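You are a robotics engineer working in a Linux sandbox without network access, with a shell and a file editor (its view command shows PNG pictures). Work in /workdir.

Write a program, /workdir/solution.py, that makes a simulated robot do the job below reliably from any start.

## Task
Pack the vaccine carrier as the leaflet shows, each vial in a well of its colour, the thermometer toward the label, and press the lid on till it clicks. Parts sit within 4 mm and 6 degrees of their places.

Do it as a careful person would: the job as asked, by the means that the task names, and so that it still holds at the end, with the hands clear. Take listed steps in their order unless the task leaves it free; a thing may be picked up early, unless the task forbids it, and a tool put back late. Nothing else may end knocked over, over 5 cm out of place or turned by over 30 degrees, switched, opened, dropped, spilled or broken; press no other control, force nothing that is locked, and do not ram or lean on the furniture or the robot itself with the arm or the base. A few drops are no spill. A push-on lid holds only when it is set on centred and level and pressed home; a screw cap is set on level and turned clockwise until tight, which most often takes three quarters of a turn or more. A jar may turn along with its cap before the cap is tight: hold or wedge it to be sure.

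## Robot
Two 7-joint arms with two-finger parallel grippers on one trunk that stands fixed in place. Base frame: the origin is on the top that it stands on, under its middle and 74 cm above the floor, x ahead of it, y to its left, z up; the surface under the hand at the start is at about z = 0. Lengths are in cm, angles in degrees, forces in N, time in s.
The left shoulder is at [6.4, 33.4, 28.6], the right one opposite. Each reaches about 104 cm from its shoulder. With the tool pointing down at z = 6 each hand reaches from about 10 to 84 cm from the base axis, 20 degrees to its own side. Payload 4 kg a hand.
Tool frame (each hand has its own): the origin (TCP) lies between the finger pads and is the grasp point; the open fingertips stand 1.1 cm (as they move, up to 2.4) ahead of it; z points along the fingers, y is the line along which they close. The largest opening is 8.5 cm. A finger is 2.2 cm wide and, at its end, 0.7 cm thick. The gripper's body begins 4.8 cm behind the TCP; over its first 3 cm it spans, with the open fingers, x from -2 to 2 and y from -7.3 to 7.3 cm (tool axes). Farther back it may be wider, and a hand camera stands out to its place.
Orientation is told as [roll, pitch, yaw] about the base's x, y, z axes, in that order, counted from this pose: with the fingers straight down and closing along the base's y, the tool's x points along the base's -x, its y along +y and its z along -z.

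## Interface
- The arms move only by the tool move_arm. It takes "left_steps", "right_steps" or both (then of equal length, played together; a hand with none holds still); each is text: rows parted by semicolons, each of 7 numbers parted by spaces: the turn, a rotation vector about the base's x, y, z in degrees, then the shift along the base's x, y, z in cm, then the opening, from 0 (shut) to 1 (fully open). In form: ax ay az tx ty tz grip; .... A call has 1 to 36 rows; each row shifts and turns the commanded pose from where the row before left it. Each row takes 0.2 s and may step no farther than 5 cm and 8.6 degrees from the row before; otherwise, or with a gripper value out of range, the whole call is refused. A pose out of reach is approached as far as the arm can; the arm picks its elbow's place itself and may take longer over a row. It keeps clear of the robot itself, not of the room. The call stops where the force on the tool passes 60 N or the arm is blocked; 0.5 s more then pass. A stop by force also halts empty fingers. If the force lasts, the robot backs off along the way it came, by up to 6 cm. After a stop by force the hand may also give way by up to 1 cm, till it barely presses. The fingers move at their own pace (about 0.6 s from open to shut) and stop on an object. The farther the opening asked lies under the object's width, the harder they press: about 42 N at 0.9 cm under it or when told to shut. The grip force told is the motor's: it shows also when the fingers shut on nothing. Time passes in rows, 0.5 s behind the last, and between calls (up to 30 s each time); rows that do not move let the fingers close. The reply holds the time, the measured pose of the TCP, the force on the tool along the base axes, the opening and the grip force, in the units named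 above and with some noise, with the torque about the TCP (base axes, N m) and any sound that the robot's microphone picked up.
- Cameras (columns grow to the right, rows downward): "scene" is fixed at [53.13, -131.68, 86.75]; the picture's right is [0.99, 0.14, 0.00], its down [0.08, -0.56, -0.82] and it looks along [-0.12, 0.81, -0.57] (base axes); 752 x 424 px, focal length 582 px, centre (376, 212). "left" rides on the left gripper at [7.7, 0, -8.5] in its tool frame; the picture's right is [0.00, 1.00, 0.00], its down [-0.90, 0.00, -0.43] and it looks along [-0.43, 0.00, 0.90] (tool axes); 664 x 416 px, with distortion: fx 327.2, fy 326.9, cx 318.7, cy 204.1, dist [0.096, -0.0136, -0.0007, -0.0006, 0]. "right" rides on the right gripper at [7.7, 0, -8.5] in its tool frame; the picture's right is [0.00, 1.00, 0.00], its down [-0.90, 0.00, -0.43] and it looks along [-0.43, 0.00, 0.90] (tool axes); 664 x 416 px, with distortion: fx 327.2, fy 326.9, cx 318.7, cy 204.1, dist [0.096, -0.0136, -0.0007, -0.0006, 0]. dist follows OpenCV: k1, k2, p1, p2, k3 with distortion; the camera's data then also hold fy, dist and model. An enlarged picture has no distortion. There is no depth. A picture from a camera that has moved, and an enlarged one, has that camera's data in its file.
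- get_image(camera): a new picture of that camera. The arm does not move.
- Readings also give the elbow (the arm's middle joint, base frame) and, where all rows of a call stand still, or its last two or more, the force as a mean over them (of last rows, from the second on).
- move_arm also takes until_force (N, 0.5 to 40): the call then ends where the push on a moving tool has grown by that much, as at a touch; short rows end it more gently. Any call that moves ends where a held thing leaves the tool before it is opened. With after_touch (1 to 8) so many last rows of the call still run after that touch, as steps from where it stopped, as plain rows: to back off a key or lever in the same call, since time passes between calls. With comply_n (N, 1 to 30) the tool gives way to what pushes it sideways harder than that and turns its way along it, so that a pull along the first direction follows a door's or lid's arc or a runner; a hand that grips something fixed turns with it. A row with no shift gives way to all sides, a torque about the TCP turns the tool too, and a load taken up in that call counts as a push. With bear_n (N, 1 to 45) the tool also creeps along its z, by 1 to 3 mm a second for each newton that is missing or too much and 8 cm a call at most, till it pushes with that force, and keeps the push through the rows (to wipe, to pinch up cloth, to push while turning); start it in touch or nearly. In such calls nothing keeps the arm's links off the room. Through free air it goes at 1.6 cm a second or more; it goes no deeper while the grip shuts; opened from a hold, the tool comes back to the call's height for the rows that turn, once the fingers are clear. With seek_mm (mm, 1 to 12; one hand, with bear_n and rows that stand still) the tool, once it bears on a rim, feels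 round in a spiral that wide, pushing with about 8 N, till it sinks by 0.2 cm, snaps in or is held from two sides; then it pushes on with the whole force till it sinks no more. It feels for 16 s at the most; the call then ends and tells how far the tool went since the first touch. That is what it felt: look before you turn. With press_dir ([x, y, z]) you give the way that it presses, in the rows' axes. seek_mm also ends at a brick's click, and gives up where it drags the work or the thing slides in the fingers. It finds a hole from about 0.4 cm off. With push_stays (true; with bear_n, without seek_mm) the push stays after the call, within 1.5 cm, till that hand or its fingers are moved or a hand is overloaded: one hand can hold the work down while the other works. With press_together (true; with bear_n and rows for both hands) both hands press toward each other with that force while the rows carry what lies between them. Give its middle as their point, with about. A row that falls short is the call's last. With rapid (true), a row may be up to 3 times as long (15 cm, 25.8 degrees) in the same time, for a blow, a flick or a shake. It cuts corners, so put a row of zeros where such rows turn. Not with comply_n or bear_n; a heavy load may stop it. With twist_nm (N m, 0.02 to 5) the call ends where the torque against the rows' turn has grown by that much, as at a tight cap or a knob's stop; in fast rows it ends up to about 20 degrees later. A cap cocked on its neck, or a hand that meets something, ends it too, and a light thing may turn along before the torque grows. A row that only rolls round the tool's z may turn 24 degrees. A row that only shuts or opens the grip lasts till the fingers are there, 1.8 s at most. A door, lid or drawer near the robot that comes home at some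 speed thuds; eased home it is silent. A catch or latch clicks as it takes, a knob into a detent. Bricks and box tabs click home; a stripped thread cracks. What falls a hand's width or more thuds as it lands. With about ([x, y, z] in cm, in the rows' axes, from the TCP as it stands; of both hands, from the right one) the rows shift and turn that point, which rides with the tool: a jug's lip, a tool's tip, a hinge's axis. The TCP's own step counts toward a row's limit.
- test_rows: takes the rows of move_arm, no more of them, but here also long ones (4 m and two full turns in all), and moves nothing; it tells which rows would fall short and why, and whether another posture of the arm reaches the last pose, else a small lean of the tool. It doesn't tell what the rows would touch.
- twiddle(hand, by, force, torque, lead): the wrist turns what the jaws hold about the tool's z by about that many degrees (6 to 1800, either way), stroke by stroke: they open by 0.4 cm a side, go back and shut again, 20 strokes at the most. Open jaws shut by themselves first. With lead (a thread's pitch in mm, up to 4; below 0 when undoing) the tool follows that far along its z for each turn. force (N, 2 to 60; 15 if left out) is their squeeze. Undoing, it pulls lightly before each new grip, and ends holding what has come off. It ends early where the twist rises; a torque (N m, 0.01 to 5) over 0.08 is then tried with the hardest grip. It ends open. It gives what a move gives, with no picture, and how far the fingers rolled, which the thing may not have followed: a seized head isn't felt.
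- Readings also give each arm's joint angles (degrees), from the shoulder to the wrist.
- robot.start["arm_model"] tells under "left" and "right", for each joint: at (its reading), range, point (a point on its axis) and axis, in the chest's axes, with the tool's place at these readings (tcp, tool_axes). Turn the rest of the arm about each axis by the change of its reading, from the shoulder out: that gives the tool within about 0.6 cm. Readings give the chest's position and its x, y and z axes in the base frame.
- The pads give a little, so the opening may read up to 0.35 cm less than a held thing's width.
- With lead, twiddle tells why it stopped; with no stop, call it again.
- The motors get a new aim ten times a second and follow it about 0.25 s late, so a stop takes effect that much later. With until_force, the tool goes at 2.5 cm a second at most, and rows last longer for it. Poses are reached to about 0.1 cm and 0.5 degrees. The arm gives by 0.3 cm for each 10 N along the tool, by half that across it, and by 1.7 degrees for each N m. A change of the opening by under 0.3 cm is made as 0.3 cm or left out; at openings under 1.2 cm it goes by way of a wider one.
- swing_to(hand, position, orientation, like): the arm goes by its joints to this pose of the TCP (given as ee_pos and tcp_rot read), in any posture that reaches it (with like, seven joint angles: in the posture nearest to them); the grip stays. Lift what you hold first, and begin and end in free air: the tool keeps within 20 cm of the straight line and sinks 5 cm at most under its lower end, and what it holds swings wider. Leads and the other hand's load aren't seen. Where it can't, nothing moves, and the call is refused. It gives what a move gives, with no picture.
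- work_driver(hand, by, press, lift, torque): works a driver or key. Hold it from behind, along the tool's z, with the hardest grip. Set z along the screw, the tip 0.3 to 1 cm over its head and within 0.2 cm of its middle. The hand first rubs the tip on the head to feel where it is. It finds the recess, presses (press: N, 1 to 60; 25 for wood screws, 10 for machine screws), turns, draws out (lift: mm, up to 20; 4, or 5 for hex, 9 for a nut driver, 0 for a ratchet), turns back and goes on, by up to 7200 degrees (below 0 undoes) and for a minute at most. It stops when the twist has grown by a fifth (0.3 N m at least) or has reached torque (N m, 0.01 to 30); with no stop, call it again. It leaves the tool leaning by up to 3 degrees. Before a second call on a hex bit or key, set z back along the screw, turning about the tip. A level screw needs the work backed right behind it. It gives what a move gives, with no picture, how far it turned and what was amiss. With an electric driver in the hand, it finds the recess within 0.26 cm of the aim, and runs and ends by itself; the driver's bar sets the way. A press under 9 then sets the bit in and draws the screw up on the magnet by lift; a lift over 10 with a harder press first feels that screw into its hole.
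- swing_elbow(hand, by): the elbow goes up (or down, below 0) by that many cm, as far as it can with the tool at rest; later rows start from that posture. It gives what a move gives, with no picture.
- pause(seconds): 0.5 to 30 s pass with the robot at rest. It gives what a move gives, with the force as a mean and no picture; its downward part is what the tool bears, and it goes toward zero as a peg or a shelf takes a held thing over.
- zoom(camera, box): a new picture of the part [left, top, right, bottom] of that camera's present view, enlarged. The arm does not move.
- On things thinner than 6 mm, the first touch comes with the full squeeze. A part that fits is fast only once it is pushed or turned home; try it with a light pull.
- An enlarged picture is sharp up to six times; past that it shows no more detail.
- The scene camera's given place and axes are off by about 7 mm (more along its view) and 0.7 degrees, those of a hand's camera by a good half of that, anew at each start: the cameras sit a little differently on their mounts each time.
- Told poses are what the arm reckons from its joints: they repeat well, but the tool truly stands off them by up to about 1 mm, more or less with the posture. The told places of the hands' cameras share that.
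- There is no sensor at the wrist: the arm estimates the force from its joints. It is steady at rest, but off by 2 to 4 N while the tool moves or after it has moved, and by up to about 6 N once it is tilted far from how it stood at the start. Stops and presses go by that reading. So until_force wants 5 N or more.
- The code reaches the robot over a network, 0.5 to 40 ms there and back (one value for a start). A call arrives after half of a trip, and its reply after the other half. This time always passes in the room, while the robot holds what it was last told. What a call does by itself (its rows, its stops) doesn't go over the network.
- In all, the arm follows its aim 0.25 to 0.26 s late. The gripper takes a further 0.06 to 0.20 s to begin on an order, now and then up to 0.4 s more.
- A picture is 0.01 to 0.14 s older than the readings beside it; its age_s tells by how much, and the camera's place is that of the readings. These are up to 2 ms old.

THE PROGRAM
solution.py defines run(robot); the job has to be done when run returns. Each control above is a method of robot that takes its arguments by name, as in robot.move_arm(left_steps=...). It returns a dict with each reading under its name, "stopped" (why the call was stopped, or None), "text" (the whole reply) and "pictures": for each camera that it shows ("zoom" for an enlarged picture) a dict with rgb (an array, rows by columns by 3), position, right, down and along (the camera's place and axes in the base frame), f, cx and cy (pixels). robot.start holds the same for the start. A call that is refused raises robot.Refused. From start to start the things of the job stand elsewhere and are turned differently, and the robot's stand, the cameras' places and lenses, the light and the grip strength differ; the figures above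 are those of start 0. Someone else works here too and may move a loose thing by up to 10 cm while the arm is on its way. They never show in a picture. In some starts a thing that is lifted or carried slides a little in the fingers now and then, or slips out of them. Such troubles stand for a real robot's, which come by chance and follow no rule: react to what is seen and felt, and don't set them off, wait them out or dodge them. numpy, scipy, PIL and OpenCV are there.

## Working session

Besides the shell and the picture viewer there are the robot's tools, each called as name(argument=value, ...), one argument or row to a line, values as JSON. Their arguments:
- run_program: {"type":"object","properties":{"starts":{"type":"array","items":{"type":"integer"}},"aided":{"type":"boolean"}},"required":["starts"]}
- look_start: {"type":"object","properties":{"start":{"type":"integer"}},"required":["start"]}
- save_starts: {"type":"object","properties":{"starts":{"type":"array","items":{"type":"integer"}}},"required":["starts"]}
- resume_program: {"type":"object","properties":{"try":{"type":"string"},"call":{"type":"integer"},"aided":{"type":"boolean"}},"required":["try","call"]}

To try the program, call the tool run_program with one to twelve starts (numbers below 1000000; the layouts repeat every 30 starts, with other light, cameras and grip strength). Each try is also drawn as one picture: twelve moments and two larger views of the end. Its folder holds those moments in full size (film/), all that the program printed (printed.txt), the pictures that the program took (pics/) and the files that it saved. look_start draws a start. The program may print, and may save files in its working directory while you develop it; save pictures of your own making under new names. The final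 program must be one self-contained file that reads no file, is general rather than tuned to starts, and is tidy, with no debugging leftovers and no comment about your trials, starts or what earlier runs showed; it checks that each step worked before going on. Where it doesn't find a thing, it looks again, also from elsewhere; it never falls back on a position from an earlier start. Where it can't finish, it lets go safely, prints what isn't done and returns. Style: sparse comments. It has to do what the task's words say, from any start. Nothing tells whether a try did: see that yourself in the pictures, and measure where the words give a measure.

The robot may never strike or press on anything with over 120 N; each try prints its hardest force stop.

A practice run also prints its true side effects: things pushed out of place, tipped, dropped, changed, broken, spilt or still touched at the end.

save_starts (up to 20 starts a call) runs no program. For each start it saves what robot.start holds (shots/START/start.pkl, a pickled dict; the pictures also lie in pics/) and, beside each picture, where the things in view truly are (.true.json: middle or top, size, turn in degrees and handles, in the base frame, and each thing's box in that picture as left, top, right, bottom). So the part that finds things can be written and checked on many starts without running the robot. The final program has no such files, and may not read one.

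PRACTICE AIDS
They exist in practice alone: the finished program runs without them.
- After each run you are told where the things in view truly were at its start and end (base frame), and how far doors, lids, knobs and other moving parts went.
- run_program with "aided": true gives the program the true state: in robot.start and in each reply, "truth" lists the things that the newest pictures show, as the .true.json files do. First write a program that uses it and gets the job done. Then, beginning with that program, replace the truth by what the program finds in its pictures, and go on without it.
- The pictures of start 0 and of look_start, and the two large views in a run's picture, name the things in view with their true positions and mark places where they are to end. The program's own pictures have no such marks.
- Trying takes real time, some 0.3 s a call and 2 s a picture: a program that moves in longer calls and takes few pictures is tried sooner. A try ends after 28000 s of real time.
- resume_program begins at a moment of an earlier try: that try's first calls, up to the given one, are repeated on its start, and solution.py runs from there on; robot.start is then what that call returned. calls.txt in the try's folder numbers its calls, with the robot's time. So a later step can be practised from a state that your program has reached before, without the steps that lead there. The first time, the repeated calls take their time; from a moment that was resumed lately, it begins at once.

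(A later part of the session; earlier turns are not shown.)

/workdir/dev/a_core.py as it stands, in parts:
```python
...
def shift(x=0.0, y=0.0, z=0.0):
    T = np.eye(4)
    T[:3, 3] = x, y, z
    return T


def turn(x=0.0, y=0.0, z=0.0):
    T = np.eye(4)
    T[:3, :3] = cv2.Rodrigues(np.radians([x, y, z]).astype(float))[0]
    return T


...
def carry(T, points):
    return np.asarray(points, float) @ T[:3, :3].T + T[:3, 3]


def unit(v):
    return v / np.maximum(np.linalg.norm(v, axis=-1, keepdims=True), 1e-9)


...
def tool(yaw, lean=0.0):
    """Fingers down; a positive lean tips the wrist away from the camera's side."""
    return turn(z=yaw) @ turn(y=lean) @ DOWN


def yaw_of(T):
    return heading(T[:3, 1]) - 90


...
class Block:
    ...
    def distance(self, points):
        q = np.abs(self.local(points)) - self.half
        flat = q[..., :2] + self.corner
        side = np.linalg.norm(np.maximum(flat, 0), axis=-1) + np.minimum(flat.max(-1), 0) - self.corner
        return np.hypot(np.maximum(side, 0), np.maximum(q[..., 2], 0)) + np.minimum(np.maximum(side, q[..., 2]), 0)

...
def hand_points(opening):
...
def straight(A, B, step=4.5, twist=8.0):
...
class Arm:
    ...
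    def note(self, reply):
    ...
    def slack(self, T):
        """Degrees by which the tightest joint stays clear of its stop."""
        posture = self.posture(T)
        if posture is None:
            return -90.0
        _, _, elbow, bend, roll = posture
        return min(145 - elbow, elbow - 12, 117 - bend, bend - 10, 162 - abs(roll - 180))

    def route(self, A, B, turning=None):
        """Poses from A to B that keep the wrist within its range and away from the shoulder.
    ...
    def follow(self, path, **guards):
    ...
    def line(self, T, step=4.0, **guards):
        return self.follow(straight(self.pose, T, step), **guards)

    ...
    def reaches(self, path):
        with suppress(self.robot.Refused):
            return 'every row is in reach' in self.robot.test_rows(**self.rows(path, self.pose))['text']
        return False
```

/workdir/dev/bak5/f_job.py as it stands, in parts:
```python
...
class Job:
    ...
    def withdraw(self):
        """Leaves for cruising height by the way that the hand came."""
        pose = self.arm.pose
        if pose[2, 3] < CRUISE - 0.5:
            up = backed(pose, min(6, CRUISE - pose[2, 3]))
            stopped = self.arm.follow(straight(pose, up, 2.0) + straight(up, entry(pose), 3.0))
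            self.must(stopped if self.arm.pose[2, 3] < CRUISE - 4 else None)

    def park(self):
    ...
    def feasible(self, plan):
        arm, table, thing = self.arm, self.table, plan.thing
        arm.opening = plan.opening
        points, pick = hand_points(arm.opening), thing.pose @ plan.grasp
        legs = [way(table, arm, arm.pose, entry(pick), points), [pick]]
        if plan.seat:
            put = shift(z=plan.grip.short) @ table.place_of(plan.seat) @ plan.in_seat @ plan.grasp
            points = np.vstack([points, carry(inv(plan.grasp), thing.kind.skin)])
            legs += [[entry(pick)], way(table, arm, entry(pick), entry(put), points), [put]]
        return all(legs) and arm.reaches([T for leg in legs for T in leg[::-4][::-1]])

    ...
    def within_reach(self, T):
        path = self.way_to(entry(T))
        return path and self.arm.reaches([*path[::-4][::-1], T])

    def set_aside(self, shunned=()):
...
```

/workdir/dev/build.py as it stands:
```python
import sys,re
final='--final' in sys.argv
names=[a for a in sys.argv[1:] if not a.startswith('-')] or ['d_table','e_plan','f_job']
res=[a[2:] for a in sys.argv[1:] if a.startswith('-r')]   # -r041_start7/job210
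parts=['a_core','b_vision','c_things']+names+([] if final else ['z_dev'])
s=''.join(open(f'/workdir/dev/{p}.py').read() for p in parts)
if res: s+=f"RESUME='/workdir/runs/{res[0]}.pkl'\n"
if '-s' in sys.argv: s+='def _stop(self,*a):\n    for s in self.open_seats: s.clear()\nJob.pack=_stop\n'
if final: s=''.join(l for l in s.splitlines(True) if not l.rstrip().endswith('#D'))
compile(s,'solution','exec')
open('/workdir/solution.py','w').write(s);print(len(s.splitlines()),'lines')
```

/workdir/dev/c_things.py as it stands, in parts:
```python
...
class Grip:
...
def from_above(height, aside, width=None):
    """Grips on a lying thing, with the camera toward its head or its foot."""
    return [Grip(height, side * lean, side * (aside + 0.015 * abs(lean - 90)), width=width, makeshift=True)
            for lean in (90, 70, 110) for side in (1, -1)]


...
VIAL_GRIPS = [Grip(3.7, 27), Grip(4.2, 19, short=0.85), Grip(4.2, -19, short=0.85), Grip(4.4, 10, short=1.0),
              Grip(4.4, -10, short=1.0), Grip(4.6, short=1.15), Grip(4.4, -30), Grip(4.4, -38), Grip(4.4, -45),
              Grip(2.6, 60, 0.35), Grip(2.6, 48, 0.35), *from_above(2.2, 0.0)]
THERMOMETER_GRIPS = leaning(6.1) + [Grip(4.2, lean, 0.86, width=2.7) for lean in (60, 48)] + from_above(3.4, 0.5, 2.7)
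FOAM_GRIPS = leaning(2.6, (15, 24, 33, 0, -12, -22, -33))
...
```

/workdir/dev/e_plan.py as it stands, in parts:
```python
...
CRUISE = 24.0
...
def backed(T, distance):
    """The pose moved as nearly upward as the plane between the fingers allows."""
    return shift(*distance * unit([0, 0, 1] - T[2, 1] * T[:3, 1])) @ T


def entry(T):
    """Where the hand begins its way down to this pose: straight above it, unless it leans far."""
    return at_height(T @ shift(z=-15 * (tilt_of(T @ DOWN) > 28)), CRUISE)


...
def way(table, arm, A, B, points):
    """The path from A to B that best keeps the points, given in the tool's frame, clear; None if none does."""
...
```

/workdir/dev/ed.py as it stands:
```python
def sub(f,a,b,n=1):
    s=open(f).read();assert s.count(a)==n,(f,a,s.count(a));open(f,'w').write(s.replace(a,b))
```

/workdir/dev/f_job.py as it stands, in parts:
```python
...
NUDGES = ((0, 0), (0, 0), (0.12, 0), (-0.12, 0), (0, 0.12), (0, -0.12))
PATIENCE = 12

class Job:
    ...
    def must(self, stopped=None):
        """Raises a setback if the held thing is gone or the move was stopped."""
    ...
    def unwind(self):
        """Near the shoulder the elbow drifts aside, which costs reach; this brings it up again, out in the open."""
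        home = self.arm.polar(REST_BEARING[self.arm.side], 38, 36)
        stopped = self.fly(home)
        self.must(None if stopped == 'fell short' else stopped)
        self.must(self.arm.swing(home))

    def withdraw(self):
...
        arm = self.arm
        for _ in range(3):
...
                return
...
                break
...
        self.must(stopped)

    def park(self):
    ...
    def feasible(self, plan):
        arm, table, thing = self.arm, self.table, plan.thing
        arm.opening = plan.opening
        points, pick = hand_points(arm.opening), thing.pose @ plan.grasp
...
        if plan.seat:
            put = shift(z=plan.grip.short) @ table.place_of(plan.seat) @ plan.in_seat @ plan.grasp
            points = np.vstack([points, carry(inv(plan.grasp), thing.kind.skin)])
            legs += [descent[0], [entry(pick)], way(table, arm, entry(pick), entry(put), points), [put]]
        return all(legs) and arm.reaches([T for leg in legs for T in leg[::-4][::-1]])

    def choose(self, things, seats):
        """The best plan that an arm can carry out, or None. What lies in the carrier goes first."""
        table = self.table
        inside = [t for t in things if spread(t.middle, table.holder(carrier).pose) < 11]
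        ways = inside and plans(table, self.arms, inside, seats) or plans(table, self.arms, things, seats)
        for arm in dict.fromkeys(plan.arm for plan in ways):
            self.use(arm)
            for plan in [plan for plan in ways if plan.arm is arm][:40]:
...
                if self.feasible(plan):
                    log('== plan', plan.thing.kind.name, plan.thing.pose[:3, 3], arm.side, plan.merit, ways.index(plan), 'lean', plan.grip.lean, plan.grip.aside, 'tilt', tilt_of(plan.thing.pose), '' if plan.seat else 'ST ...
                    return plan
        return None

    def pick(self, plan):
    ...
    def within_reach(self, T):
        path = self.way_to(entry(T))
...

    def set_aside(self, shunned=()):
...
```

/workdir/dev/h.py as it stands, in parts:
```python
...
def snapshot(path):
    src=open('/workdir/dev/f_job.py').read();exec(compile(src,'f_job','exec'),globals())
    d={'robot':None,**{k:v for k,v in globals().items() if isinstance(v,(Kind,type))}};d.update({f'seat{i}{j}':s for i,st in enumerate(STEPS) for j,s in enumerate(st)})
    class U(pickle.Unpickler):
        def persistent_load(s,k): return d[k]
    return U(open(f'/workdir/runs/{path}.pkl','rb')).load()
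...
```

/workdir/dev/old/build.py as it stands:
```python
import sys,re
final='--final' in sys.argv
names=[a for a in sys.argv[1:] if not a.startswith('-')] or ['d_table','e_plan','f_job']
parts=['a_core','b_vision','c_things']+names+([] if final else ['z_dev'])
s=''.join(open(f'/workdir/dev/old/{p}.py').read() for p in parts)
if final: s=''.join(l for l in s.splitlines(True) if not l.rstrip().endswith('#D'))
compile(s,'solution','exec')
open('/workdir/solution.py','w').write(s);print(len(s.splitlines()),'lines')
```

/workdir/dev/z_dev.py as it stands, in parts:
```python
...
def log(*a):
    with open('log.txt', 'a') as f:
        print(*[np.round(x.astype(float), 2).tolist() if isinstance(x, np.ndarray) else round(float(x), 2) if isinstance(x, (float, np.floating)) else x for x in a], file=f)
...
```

```bash
cd /workdir/dev; grep -n "def withdraw" -A8 f_job.py; cat > /tmp/e.py <<'E'
from ed import sub
sub('f_job.py','''        """Leaves for cruising height by the way that the hand came."""
        pose = self.arm.pose
        if pose[2, 3] < CRUISE - 0.5:
            up = backed(pose, min(6, CRUISE - pose[2, 3]))
            stopped = self.arm.follow(straight(pose, up, 2.0) + straight(up, entry(pose), 3.0))
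            self.must(stopped if self.arm.pose[2, 3] < CRUISE - 4 else None)
''','''        """Leaves for cruising height by the way that the hand came, or, where the robot's own body
        bars that, backward along the fingers."""
        arm = self.arm
        for _ in range(3):
            if arm.pose[2, 3] > CRUISE - 0.5:
                return
            up = backed(arm.pose, min(6, CRUISE - arm.pose[2, 3]))
            stopped = arm.follow(straight(arm.pose, up, 2.0) + straight(up, entry(arm.pose), 3.0))
            if arm.pose[2, 3] > CRUISE - 4:
                return self.must()
            if stopped != 'fell short':
                break
            arm.line(arm.pose @ shift(z=-2.5))
        self.must(stopped)
''')
sub('f_job.py','''        legs = [way(table, arm, arm.pose, entry(pick), points), [pick]]
''','''        descent = [[backed(pick, height)] for height in (7, 5, 3, 1.5, 0)]
        legs = [way(table, arm, arm.pose, entry(pick), points), *descent]
''')
sub('f_job.py','''            legs += [[entry(pick)], way(''','''            legs += [descent[0], [entry(pick)], way(''')
sub('f_job.py','''        return path and self.arm.reaches([*path[::-4][::-1], T])
''','''        return path and self.arm.reaches([*path[::-4][::-1], shift(z=6) @ T, shift(z=3) @ T, T])
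''')
sub('f_job.py','''                if self.feasible(plan):
''','''                log('   try', plan.grip.lean, yaw_of(plan.thing.pose @ plan.grasp), plan.merit) if plan is not ways[0] else 0  #D
                if self.feasible(plan):
''')
E
PYTHONPATH=. python3 /tmp/e.py; python3 build.py -r060_start127/job647
```

```text
58:    def withdraw(self):
59-        """Leaves for cruising height by the way that the hand came."""
60-        pose = self.arm.pose
61-        if pose[2, 3] < CRUISE - 0.5:
62-            up = backed(pose, min(6, CRUISE - pose[2, 3]))
63-            stopped = self.arm.follow(straight(pose, up, 2.0) + straight(up, entry(pose), 3.0))
64-            self.must(stopped if self.arm.pose[2, 3] < CRUISE - 4 else None)
65-
66-    def park(self):
1912 lines
```

resume_program(
  try="060_start127",
  call=647,
  aided=true,
)

```text
start 127: the program ran to its end; ended at 1859 s after 219 calls; force stops 0; side effects: none; picture: runs/062_start127/film.png
truly, at the start (base frame, cm): ice pack middle [50.1, -22.8, 5.2], turned 42.0 degrees; ice pack middle [67.8, -44.9, 4.8], turned -60.0 degrees; ice pack middle [58.2, -31.7, 5.2], turned 42.0 degrees; ice pack middle [60.1, -49.3, 4.8], turned 155.0 degrees; vial insert middle [13.0, -4.2, 3.6], turned 123.0 degrees; vaccine vial middle [24.7, 14.8, 2.5], turned 180.0 degrees; vaccine vial middle [53.2, -3.3, 2.5], turned -169.0 degrees; diluent vial middle [13.5, -29.4, 2.5], turned -42.0 degrees; diluent vial middle [33.5, 22.1, 2.5], turned -4.0 degrees; thermometer middle [17.4, 12.9, 3.4], turned -4.0 degrees; foam pad middle [41.5, -40.4, 1.7], turned 85.0 degrees; carrier lid middle [42.7, 9.2, 4.6], turned -43.0 degrees; ice pack rack middle [56.1, -29.5, 1.3], turned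 -48.0 degrees; vaccine carrier middle [31.5, -18.0, 4.9], turned -45.0 degrees; leaflet middle [73.6, -18.6, 13.3], turned -51.0 degrees
truly, at the end (base frame, cm): ice pack middle [36.4, -22.8, 6.8], turned 45.0 degrees; ice pack middle [36.3, -13.1, 6.8], turned -45.0 degrees; vaccine vial middle [27.6, -17.9, 4.9], turned 34.0 degrees; carrier lid middle [31.5, -18.0, 13.3], turned 135.0 degrees; vaccine carrier middle [31.5, -18.0, 4.9], turned -45.0 degrees; ice pack rack middle [56.3, -28.9, 1.3], turned -46.0 degrees
Setback: the right arm was stopped: fell short.
Setback: the right arm was stopped: fell short.
The carrier is packed and its lid has clicked shut.
```

```bash
cd /workdir/runs; grep -E "^== |SETBACK|short|try|aside" $(ls -d 0*_start127 | tail -1)/log.txt | cut -c1-200 | head -40; grep -h "== plan diluent vial \[13\.[3-7].*-29" 0[45]*_start{7,37,67,97}/log.txt 2>/dev/null
```

```text
   try -45 -210.0 -4.32
   try -45 -90.0 -4.42
   try -38 -210.0 -4.74
   try -45 -195.0 -5.68
== plan diluent vial [13.54, -29.42, 0.0] right -5.68 4 lean -45 0.0 tilt 0.0 STAGE
   short 3.71 0.23 [14.51, -29.69, 9.26] [14.45, -29.7, 5.55] [-6.0, 37.0, -2.0, 135.0, -8.0, 53.0, -3.0] [-4.0, 44.0, 136.0, 45.0, 180.0]
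SETBACK the right arm was stopped: fell short 
   try -38 -195.0 -6.51
   try -45 -210.0 -7.61
   try -45 -195.0 -8.68
== plan diluent vial [13.5, -29.43, 0.0] right -8.68 4 lean -45 0.0 tilt 0.0 STAGE
   short 3.84 0.37 [14.56, -29.7, 9.39] [14.5, -29.7, 5.55] [-7.0, 37.0, -2.0, 135.0, -8.0, 53.0, -3.0] [-4.0, 44.0, 136.0, 45.0, 180.0]
SETBACK the right arm was stopped: fell short 
   short 17.95 0.14 [14.59, -29.71, 9.51] [24.8, -32.52, 24.0] [-7.0, 36.0, -2.0, 135.0, -8.0, 54.0, -3.0] [-7.0, 24.0, 109.0, 92.0, 174.0]
   try -45 -225.0 -6.9
   try -38 -195.0 -9.49
== plan diluent vial [13.62, -29.42, 0.0] right -9.49 3 lean -38 0.0 tilt 0.0 STAGE
   aside [56.87, -52.05, 0.0] 0.0 False
== plan diluent vial [56.87, -52.05, 0.0] right 3.4 0 lean 19 0.0 tilt 0.0 
== plan thermometer [17.51, 12.83, 0.0] right 5.3 0 lean -12 0.0 tilt 0.0 
== plan foam pad [41.52, -40.43, 0.0] right 6.35 0 lean 15 0.0 tilt 0.0 
== plan lid [42.76, 9.17, 0.0] right 6.34 0 lean 0.0 0.0 tilt 0.0 
== plan diluent vial [13.46, -29.61, -0.09] right -3.09 0 lean -38 0.0 tilt 0.0 STAGE
== plan diluent vial [13.55, -29.53, -0.07] right -5.93 2 lean -38 0.0 tilt 0.0 STAGE
== plan diluent vial [13.54, -29.5, 0.01] right -8.89 3 lean -38 0.0 tilt 0.0 STAGE
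== plan diluent vial [13.6, -29.55, 0.15] right -12.1 4 lean -38 0.0 tilt 0.0 STAGE
== plan diluent vial [13.43, -29.53, -0.05] right -6.46 4 lean -45 0.0 tilt 0.0 STAGE
== plan diluent vial [13.55, -29.46, 0.09] right -6.17 2 lean -38 0.0 tilt 0.0 STAGE
== plan diluent vial [13.54, -29.44, 0.11] right -5.97 0 lean -45 0.0 tilt 0.0 STAGE
```

```bash
cd /workdir/dev; cat > t_exp10.py <<'E'

def work(self):
    arm = self.right; r = arm.robot; arm.note(r.pause(seconds=0.5)); self.arm = arm; self.unwind()
    S = arm.shoulder
    for bearing, rel, lean, op in [(29, 0, -38, 3.9), (29, 0, -45, 3.9), (29, -30, -38, 3.9), (29, -15, -45, 3.9), (29, 0, -38, 3.1), (0, 0, -45, 3.9), (70, 0, -45, 3.9), (29, 0, -55, 3.9)]:
        arm.opening = op; out = []
        for z in (5.6, 9.4):
            lo, hi = 5.0, 12.0
            pose = lambda d: shift(S[0], S[1], z) @ turn(z=bearing) @ shift(d) @ tool(180 + rel, lean)
            pre = arm.route(arm.pose, entry(pose(12)))[::-4][::-1]
            for _ in range(6):
                mid = (lo + hi) / 2
                if arm.reaches(pre + [pose(12), pose(mid)]): hi = mid
                else: lo = mid
            T = pose(hi); P = carry(T, hand_points(op)); d = arm.base[0].distance(P)
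            out += [z, 'dist', hi, 'room', d.min(), 'slack', arm.slack(T)]
        log(bearing, rel, lean, op, *out)
Job.work = work
E
python3 build.py d_table e_plan f_job t_exp10 -r060_start127/job647
```

```text
1930 lines
```

resume_program(
  try="060_start127",
  call=647,
  aided=true,
)

```text
start 127: the program ran to its end; ended at 1518 s after 99 calls; force stops 0; side effects: none; picture: runs/063_start127/film.png
truly, at the start (base frame, cm): ice pack middle [50.1, -22.8, 5.2], turned 42.0 degrees; ice pack middle [67.8, -44.9, 4.8], turned -60.0 degrees; ice pack middle [58.2, -31.7, 5.2], turned 42.0 degrees; ice pack middle [60.1, -49.3, 4.8], turned 155.0 degrees; vial insert middle [13.0, -4.2, 3.6], turned 123.0 degrees; vaccine vial middle [24.7, 14.8, 2.5], turned 180.0 degrees; vaccine vial middle [53.2, -3.3, 2.5], turned -169.0 degrees; diluent vial middle [13.5, -29.4, 2.5], turned -42.0 degrees; diluent vial middle [33.5, 22.1, 2.5], turned -4.0 degrees; thermometer middle [17.4, 12.9, 3.4], turned -4.0 degrees; foam pad middle [41.5, -40.4, 1.7], turned 85.0 degrees; carrier lid middle [42.7, 9.2, 4.6], turned -43.0 degrees; ice pack rack middle [56.1, -29.5, 1.3], turned -48.0 degrees; vaccine carrier middle [31.5, -18.0, 4.9], turned -45.0 degrees; leaflet middle [73.6, -18.6, 13.3], turned -51.0 degrees
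truly, at the end (base frame, cm): ice pack middle [36.4, -22.8, 6.8], turned 45.0 degrees; ice pack middle [26.6, -22.8, 6.8], turned 135.0 degrees; ice pack middle [36.3, -13.2, 6.8], turned -45.0 degrees; ice pack middle [26.7, -13.1, 6.8], turned -135.0 degrees; vial insert middle [31.4, -18.0, 5.6], turned -45.0 degrees; vaccine vial middle [31.4, -14.2, 4.9], turned 135.0 degrees; vaccine vial middle [27.5, -17.9, 4.9], turned 34.0 degrees; diluent vial middle [13.5, -29.4, 2.5], turned -42.0 degrees; diluent vial middle [31.5, -21.8, 4.9], turned -97.0 degrees; thermometer middle [17.4, 12.9, 3.4], turned -4.0 degrees; foam pad middle [41.5, -40.4, 1.7], turned 85.0 degrees; carrier lid middle [42.7, 9.2, 4.6], turned -43.0 degrees; ice pack rack middle [56.3, -28.9, 1.3], turned -46.0 degrees; vaccine carrier middle [31.5, -18.0, 4.9], turned -45.0 degrees
The carrier is packed and its lid has clicked shut.
```

```bash
cd /workdir/runs; cat $(ls -d 0*_start127 | tail -1)/log.txt
```

```text
29 0 -38 3.9 5.6 dist 5.11 room -1.76 slack -0.22 9.4 dist 5.11 room -1.76 slack 0.72
29 0 -45 3.9 5.6 dist 5.11 room -1.85 slack 4.92 9.4 dist 5.11 room -1.85 slack 5.13
29 -30 -38 3.9 5.6 dist 7.95 room -0.4 slack 3.58 9.4 dist 7.95 room -0.4 slack 4.45
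29 -15 -45 3.9 5.6 dist 6.42 room -1.38 slack 7.0 9.4 dist 6.42 room -1.38 slack 7.2
29 0 -38 3.1 5.6 dist 5.11 room -2.01 slack -0.22 9.4 dist 5.11 room -2.01 slack 0.72
0 0 -45 3.9 5.6 dist 5.11 room -1.85 slack 4.92 9.4 dist 5.11 room -1.85 slack 5.13
70 0 -45 3.9 5.6 dist 5.11 room -1.85 slack 4.92 9.4 dist 5.11 room -1.85 slack 5.13
29 0 -55 3.9 5.6 dist 5.11 room -1.94 slack 12.02 9.4 dist 5.11 room -1.94 slack 11.27
```

```bash
cd /workdir/dev; cat > /tmp/e.py <<'E'
from ed import sub
sub('c_things.py','''              Grip(4.4, -10, short=1.0), Grip(4.6, short=1.15), Grip(4.4, -30), Grip(4.4, -38), Grip(4.4, -45),
              Grip(2.6, 60, 0.35), Grip(2.6, 48, 0.35), *from_above(2.2, 0.0)]
''','''              Grip(4.4, -10, short=1.0), Grip(4.6, short=1.15), Grip(4.4, -30), Grip(4.1, -38, -0.5),
              Grip(4.1, -45, -0.5), Grip(2.6, 60, 0.35), Grip(2.6, 48, 0.35), *from_above(2.2, 0.0)]
''')
sub('f_job.py','''        descent = [[backed(pick, height)] for height in (7, 5, 3, 1.5, 0)]
''','''        # The robot keeps the hand off its own body; a little is held in reserve against that limit.
        closer = shift(*unit(arm.shoulder[:2] - pick[:2, 3]) * (0.05 if self.setbacks else 0.3))
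        descent = [[backed(closer @ pick, height)] for height in (6, 3, 0)]
''')
sub('f_job.py','''        legs = [way(table, arm, arm.pose, entry(pick), points), *descent]
''','''        legs = [way(table, arm, arm.pose, entry(pick), points), *descent, [pick]]
''')
E
PYTHONPATH=. python3 /tmp/e.py; grep -n "def unit" -A3 a_core.py; python3 build.py -r060_start127/job647
```

```text
42:def unit(v):
43-    return v / np.maximum(np.linalg.norm(v, axis=-1, keepdims=True), 1e-9)
44-
45-
1914 lines
```

resume_program(
  try="060_start127",
  call=647,
  aided=true,
)

```text
start 127: the program ran to its end; ended at 1758 s after 149 calls; force stops 0; side effects: none; picture: runs/064_start127/film.png
truly, at the start (base frame, cm): ice pack middle [50.1, -22.8, 5.2], turned 42.0 degrees; ice pack middle [67.8, -44.9, 4.8], turned -60.0 degrees; ice pack middle [58.2, -31.7, 5.2], turned 42.0 degrees; ice pack middle [60.1, -49.3, 4.8], turned 155.0 degrees; vial insert middle [13.0, -4.2, 3.6], turned 123.0 degrees; vaccine vial middle [24.7, 14.8, 2.5], turned 180.0 degrees; vaccine vial middle [53.2, -3.3, 2.5], turned -169.0 degrees; diluent vial middle [13.5, -29.4, 2.5], turned -42.0 degrees; diluent vial middle [33.5, 22.1, 2.5], turned -4.0 degrees; thermometer middle [17.4, 12.9, 3.4], turned -4.0 degrees; foam pad middle [41.5, -40.4, 1.7], turned 85.0 degrees; carrier lid middle [42.7, 9.2, 4.6], turned -43.0 degrees; ice pack rack middle [56.1, -29.5, 1.3], turned -48.0 degrees; vaccine carrier middle [31.5, -18.0, 4.9], turned -45.0 degrees; leaflet middle [73.6, -18.6, 13.3], turned -51.0 degrees
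truly, at the end (base frame, cm): foam pad middle [31.3, -17.9, 11.4], turned -45.0 degrees; carrier lid middle [31.5, -18.0, 13.3], turned 135.0 degrees; vaccine carrier middle [31.5, -18.0, 4.9], turned -45.0 degrees; ice pack rack middle [56.3, -28.9, 1.3], turned -46.0 degrees
The carrier is packed and its lid has clicked shut.
```

```bash
cd /workdir/runs; grep -E "^== |SETBACK|short|try|aside|grip" $(ls -d 0*_start127 | tail -1)/log.txt | cut -c1-200 | head -20
```

```text
   try -45 -90.0 -3.12
   try -38 -210.0 -3.37
   try -38 -90.0 -3.49
   try -45 -225.0 -4.14
   try -38 -195.0 -4.35
== plan diluent vial [13.54, -29.42, 0.0] right -4.35 5 lean -38 -0.5 tilt 0.0 STAGE
   grip 2.13 31.0
  #2 gripped_pose cpu 1.7 call 664 [-6.0, 39.0, -2.0]
   gripped [-0.2, 0.01, 0.16] 0.7 [40.0] e[-0.31,0.06,0.0]
   aside [56.83, -51.99, 0.0] 0.0 False
== plan diluent vial [56.83, -51.99, 0.0] right 3.4 0 lean 19 0.0 tilt 0.0 
   grip 2.13 31.0
  #5 gripped_pose cpu 4.42 call 684 [2.0, 59.0, 34.0]
   gripped [-0.04, 0.0, -0.01] 0.69 [39.0] e[0.14,0.03,0.0]
== plan thermometer [17.39, 12.93, 0.0] right 5.32 0 lean -12 0.0 tilt 0.0 
   grip 1.2 30.7
  #10 gripped_pose cpu 5.53 call 713 [56.0, 42.0, -20.0]
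   gripped [-0.0, 0.13, 0.0] 0.88 [51.0] e[-0.19,0.05,0.0,-0.1]
== plan foam pad [41.52, -40.42, 0.0] right 6.35 0 lean 15 0.0 tilt 0.0 
   grip 1.48 8.6
```

```bash
cd /workdir/runs; grep -B46 "SETBACK the diluent vial does not go" 060_start79/log.txt | grep -vE "^  #|carrier" | cut -c1-150; for d in 05[0147]_* 060_*; do awk -v d=$d '/== plan/{k=$3; n=0} /in hand/{n++; if(n==2) print d,k}' $d/log.txt; done | awk '{print $2}' | sort | uniq -c
```

```text
   audit vaccine vial [1.0] TRUE e[-0.08,-0.06,0.0]
-- snapshot 235
== plan diluent vial [14.5, 11.84, 0.0] right 4.68 0 lean 27 0.0 tilt 0.0 
   sight 0.37 0.0 0.94 [18.0] e[0.33,-0.01,-0.0]
   sight 0.16 0.0 0.94 [33.0] e[0.24,-0.14,0.0]
   grip 2.37 23.6
   gripped [-0.01, -0.05, -0.0] 0.88 [26.0] e[0.23,-0.09,0.0]
   in hand [-0.04, 0.0, -0.58] [0.0, -0.05, 0.0] 0.85 [20.0] w 2.11 e[-0.05,0.41,-0.13]
   wells [0.01, 0.04] -0.03 0.29 [21.0]
   lower 6 1.58 [0.05, 0.05] [1.9, -0.7, 0.8] w 2.11
   lower 9 1.52 [-0.06, -0.01] [1.9, -0.2, 1.1] w 2.11
   in hand [0.01, -0.01, -0.03] [0.0, 0.07, -0.0] 0.89 [19.0] w 2.11 e[-0.05,0.56,-0.19]
   wells [0.06, 0.01] -0.28 0.15 [27.0]
   lower 6 1.54 [0.04, -0.07] [1.5, 0.3, 1.3] w 2.11
   lower 9 1.5 [0.05, 0.1] [1.1, -0.4, 1.6] w 2.11
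   in hand [-0.0, -0.01, -0.02] [0.0, 0.1, 0.0] 0.84 [19.0] w 2.11 e[-0.04,0.54,-0.21]
   wells [-0.05, 0.02] -0.3 0.29 [28.0]
   lower 6 1.51 [0.03, -0.06] [3.0, 1.1, 1.6] w 2.11
   lower 9 1.46 [0.03, 0.08] [2.2, 0.9, 1.3] w 2.11
   in hand [-0.0, -0.02, -0.02] [0.0, 0.07, 0.0] 0.83 [18.0] w 2.11 e[0.05,0.58,-0.27]
   wells [0.04, 0.02] -0.35 0.31 [32.0]
   lower 6 1.47 [-0.08, 0.05] [2.1, 0.7, 1.8] w 2.11
   lower 9 1.36 [0.09, 0.18] [2.7, 1.2, 1.6] w 2.11
   in hand [0.1, 0.03, -0.21] [0.0, 0.27, -0.0] 0.9 [20.0] w 2.11 e[0.01,0.8,-0.49]
   wells [-0.02, 0.01] 0.04 0.19 [26.0]
   lower 6 1.26 [-0.03, -0.04] [1.8, -0.2, 1.5] w 2.11
   lower 9 1.27 [0.08, 0.06] [1.0, 0.7, 1.8] w 2.11
   in hand [-0.01, 0.01, 0.01] [0.0, 0.13, -0.0] 0.89 [19.0] w 2.11 e[0.02,0.85,-0.51]
   wells [-0.02, -0.02] -0.04 0.44 [34.0]
   lower 6 1.27 [-0.05, -0.05] [1.8, -0.1, 1.9] w 2.11
   lower 9 1.17 [0.04, 0.23] [3.0, 0.6, 1.3] w 2.11
SETBACK the diluent vial does not go into its place 
      2 diluent
      1 foam
      1 lid
      2 thermometer
```

```bash
cd /workdir/dev; sed -i 's/^PATIENCE = 12/PATIENCE = 18/' f_job.py; python3 build.py
```

```text
1913 lines
```

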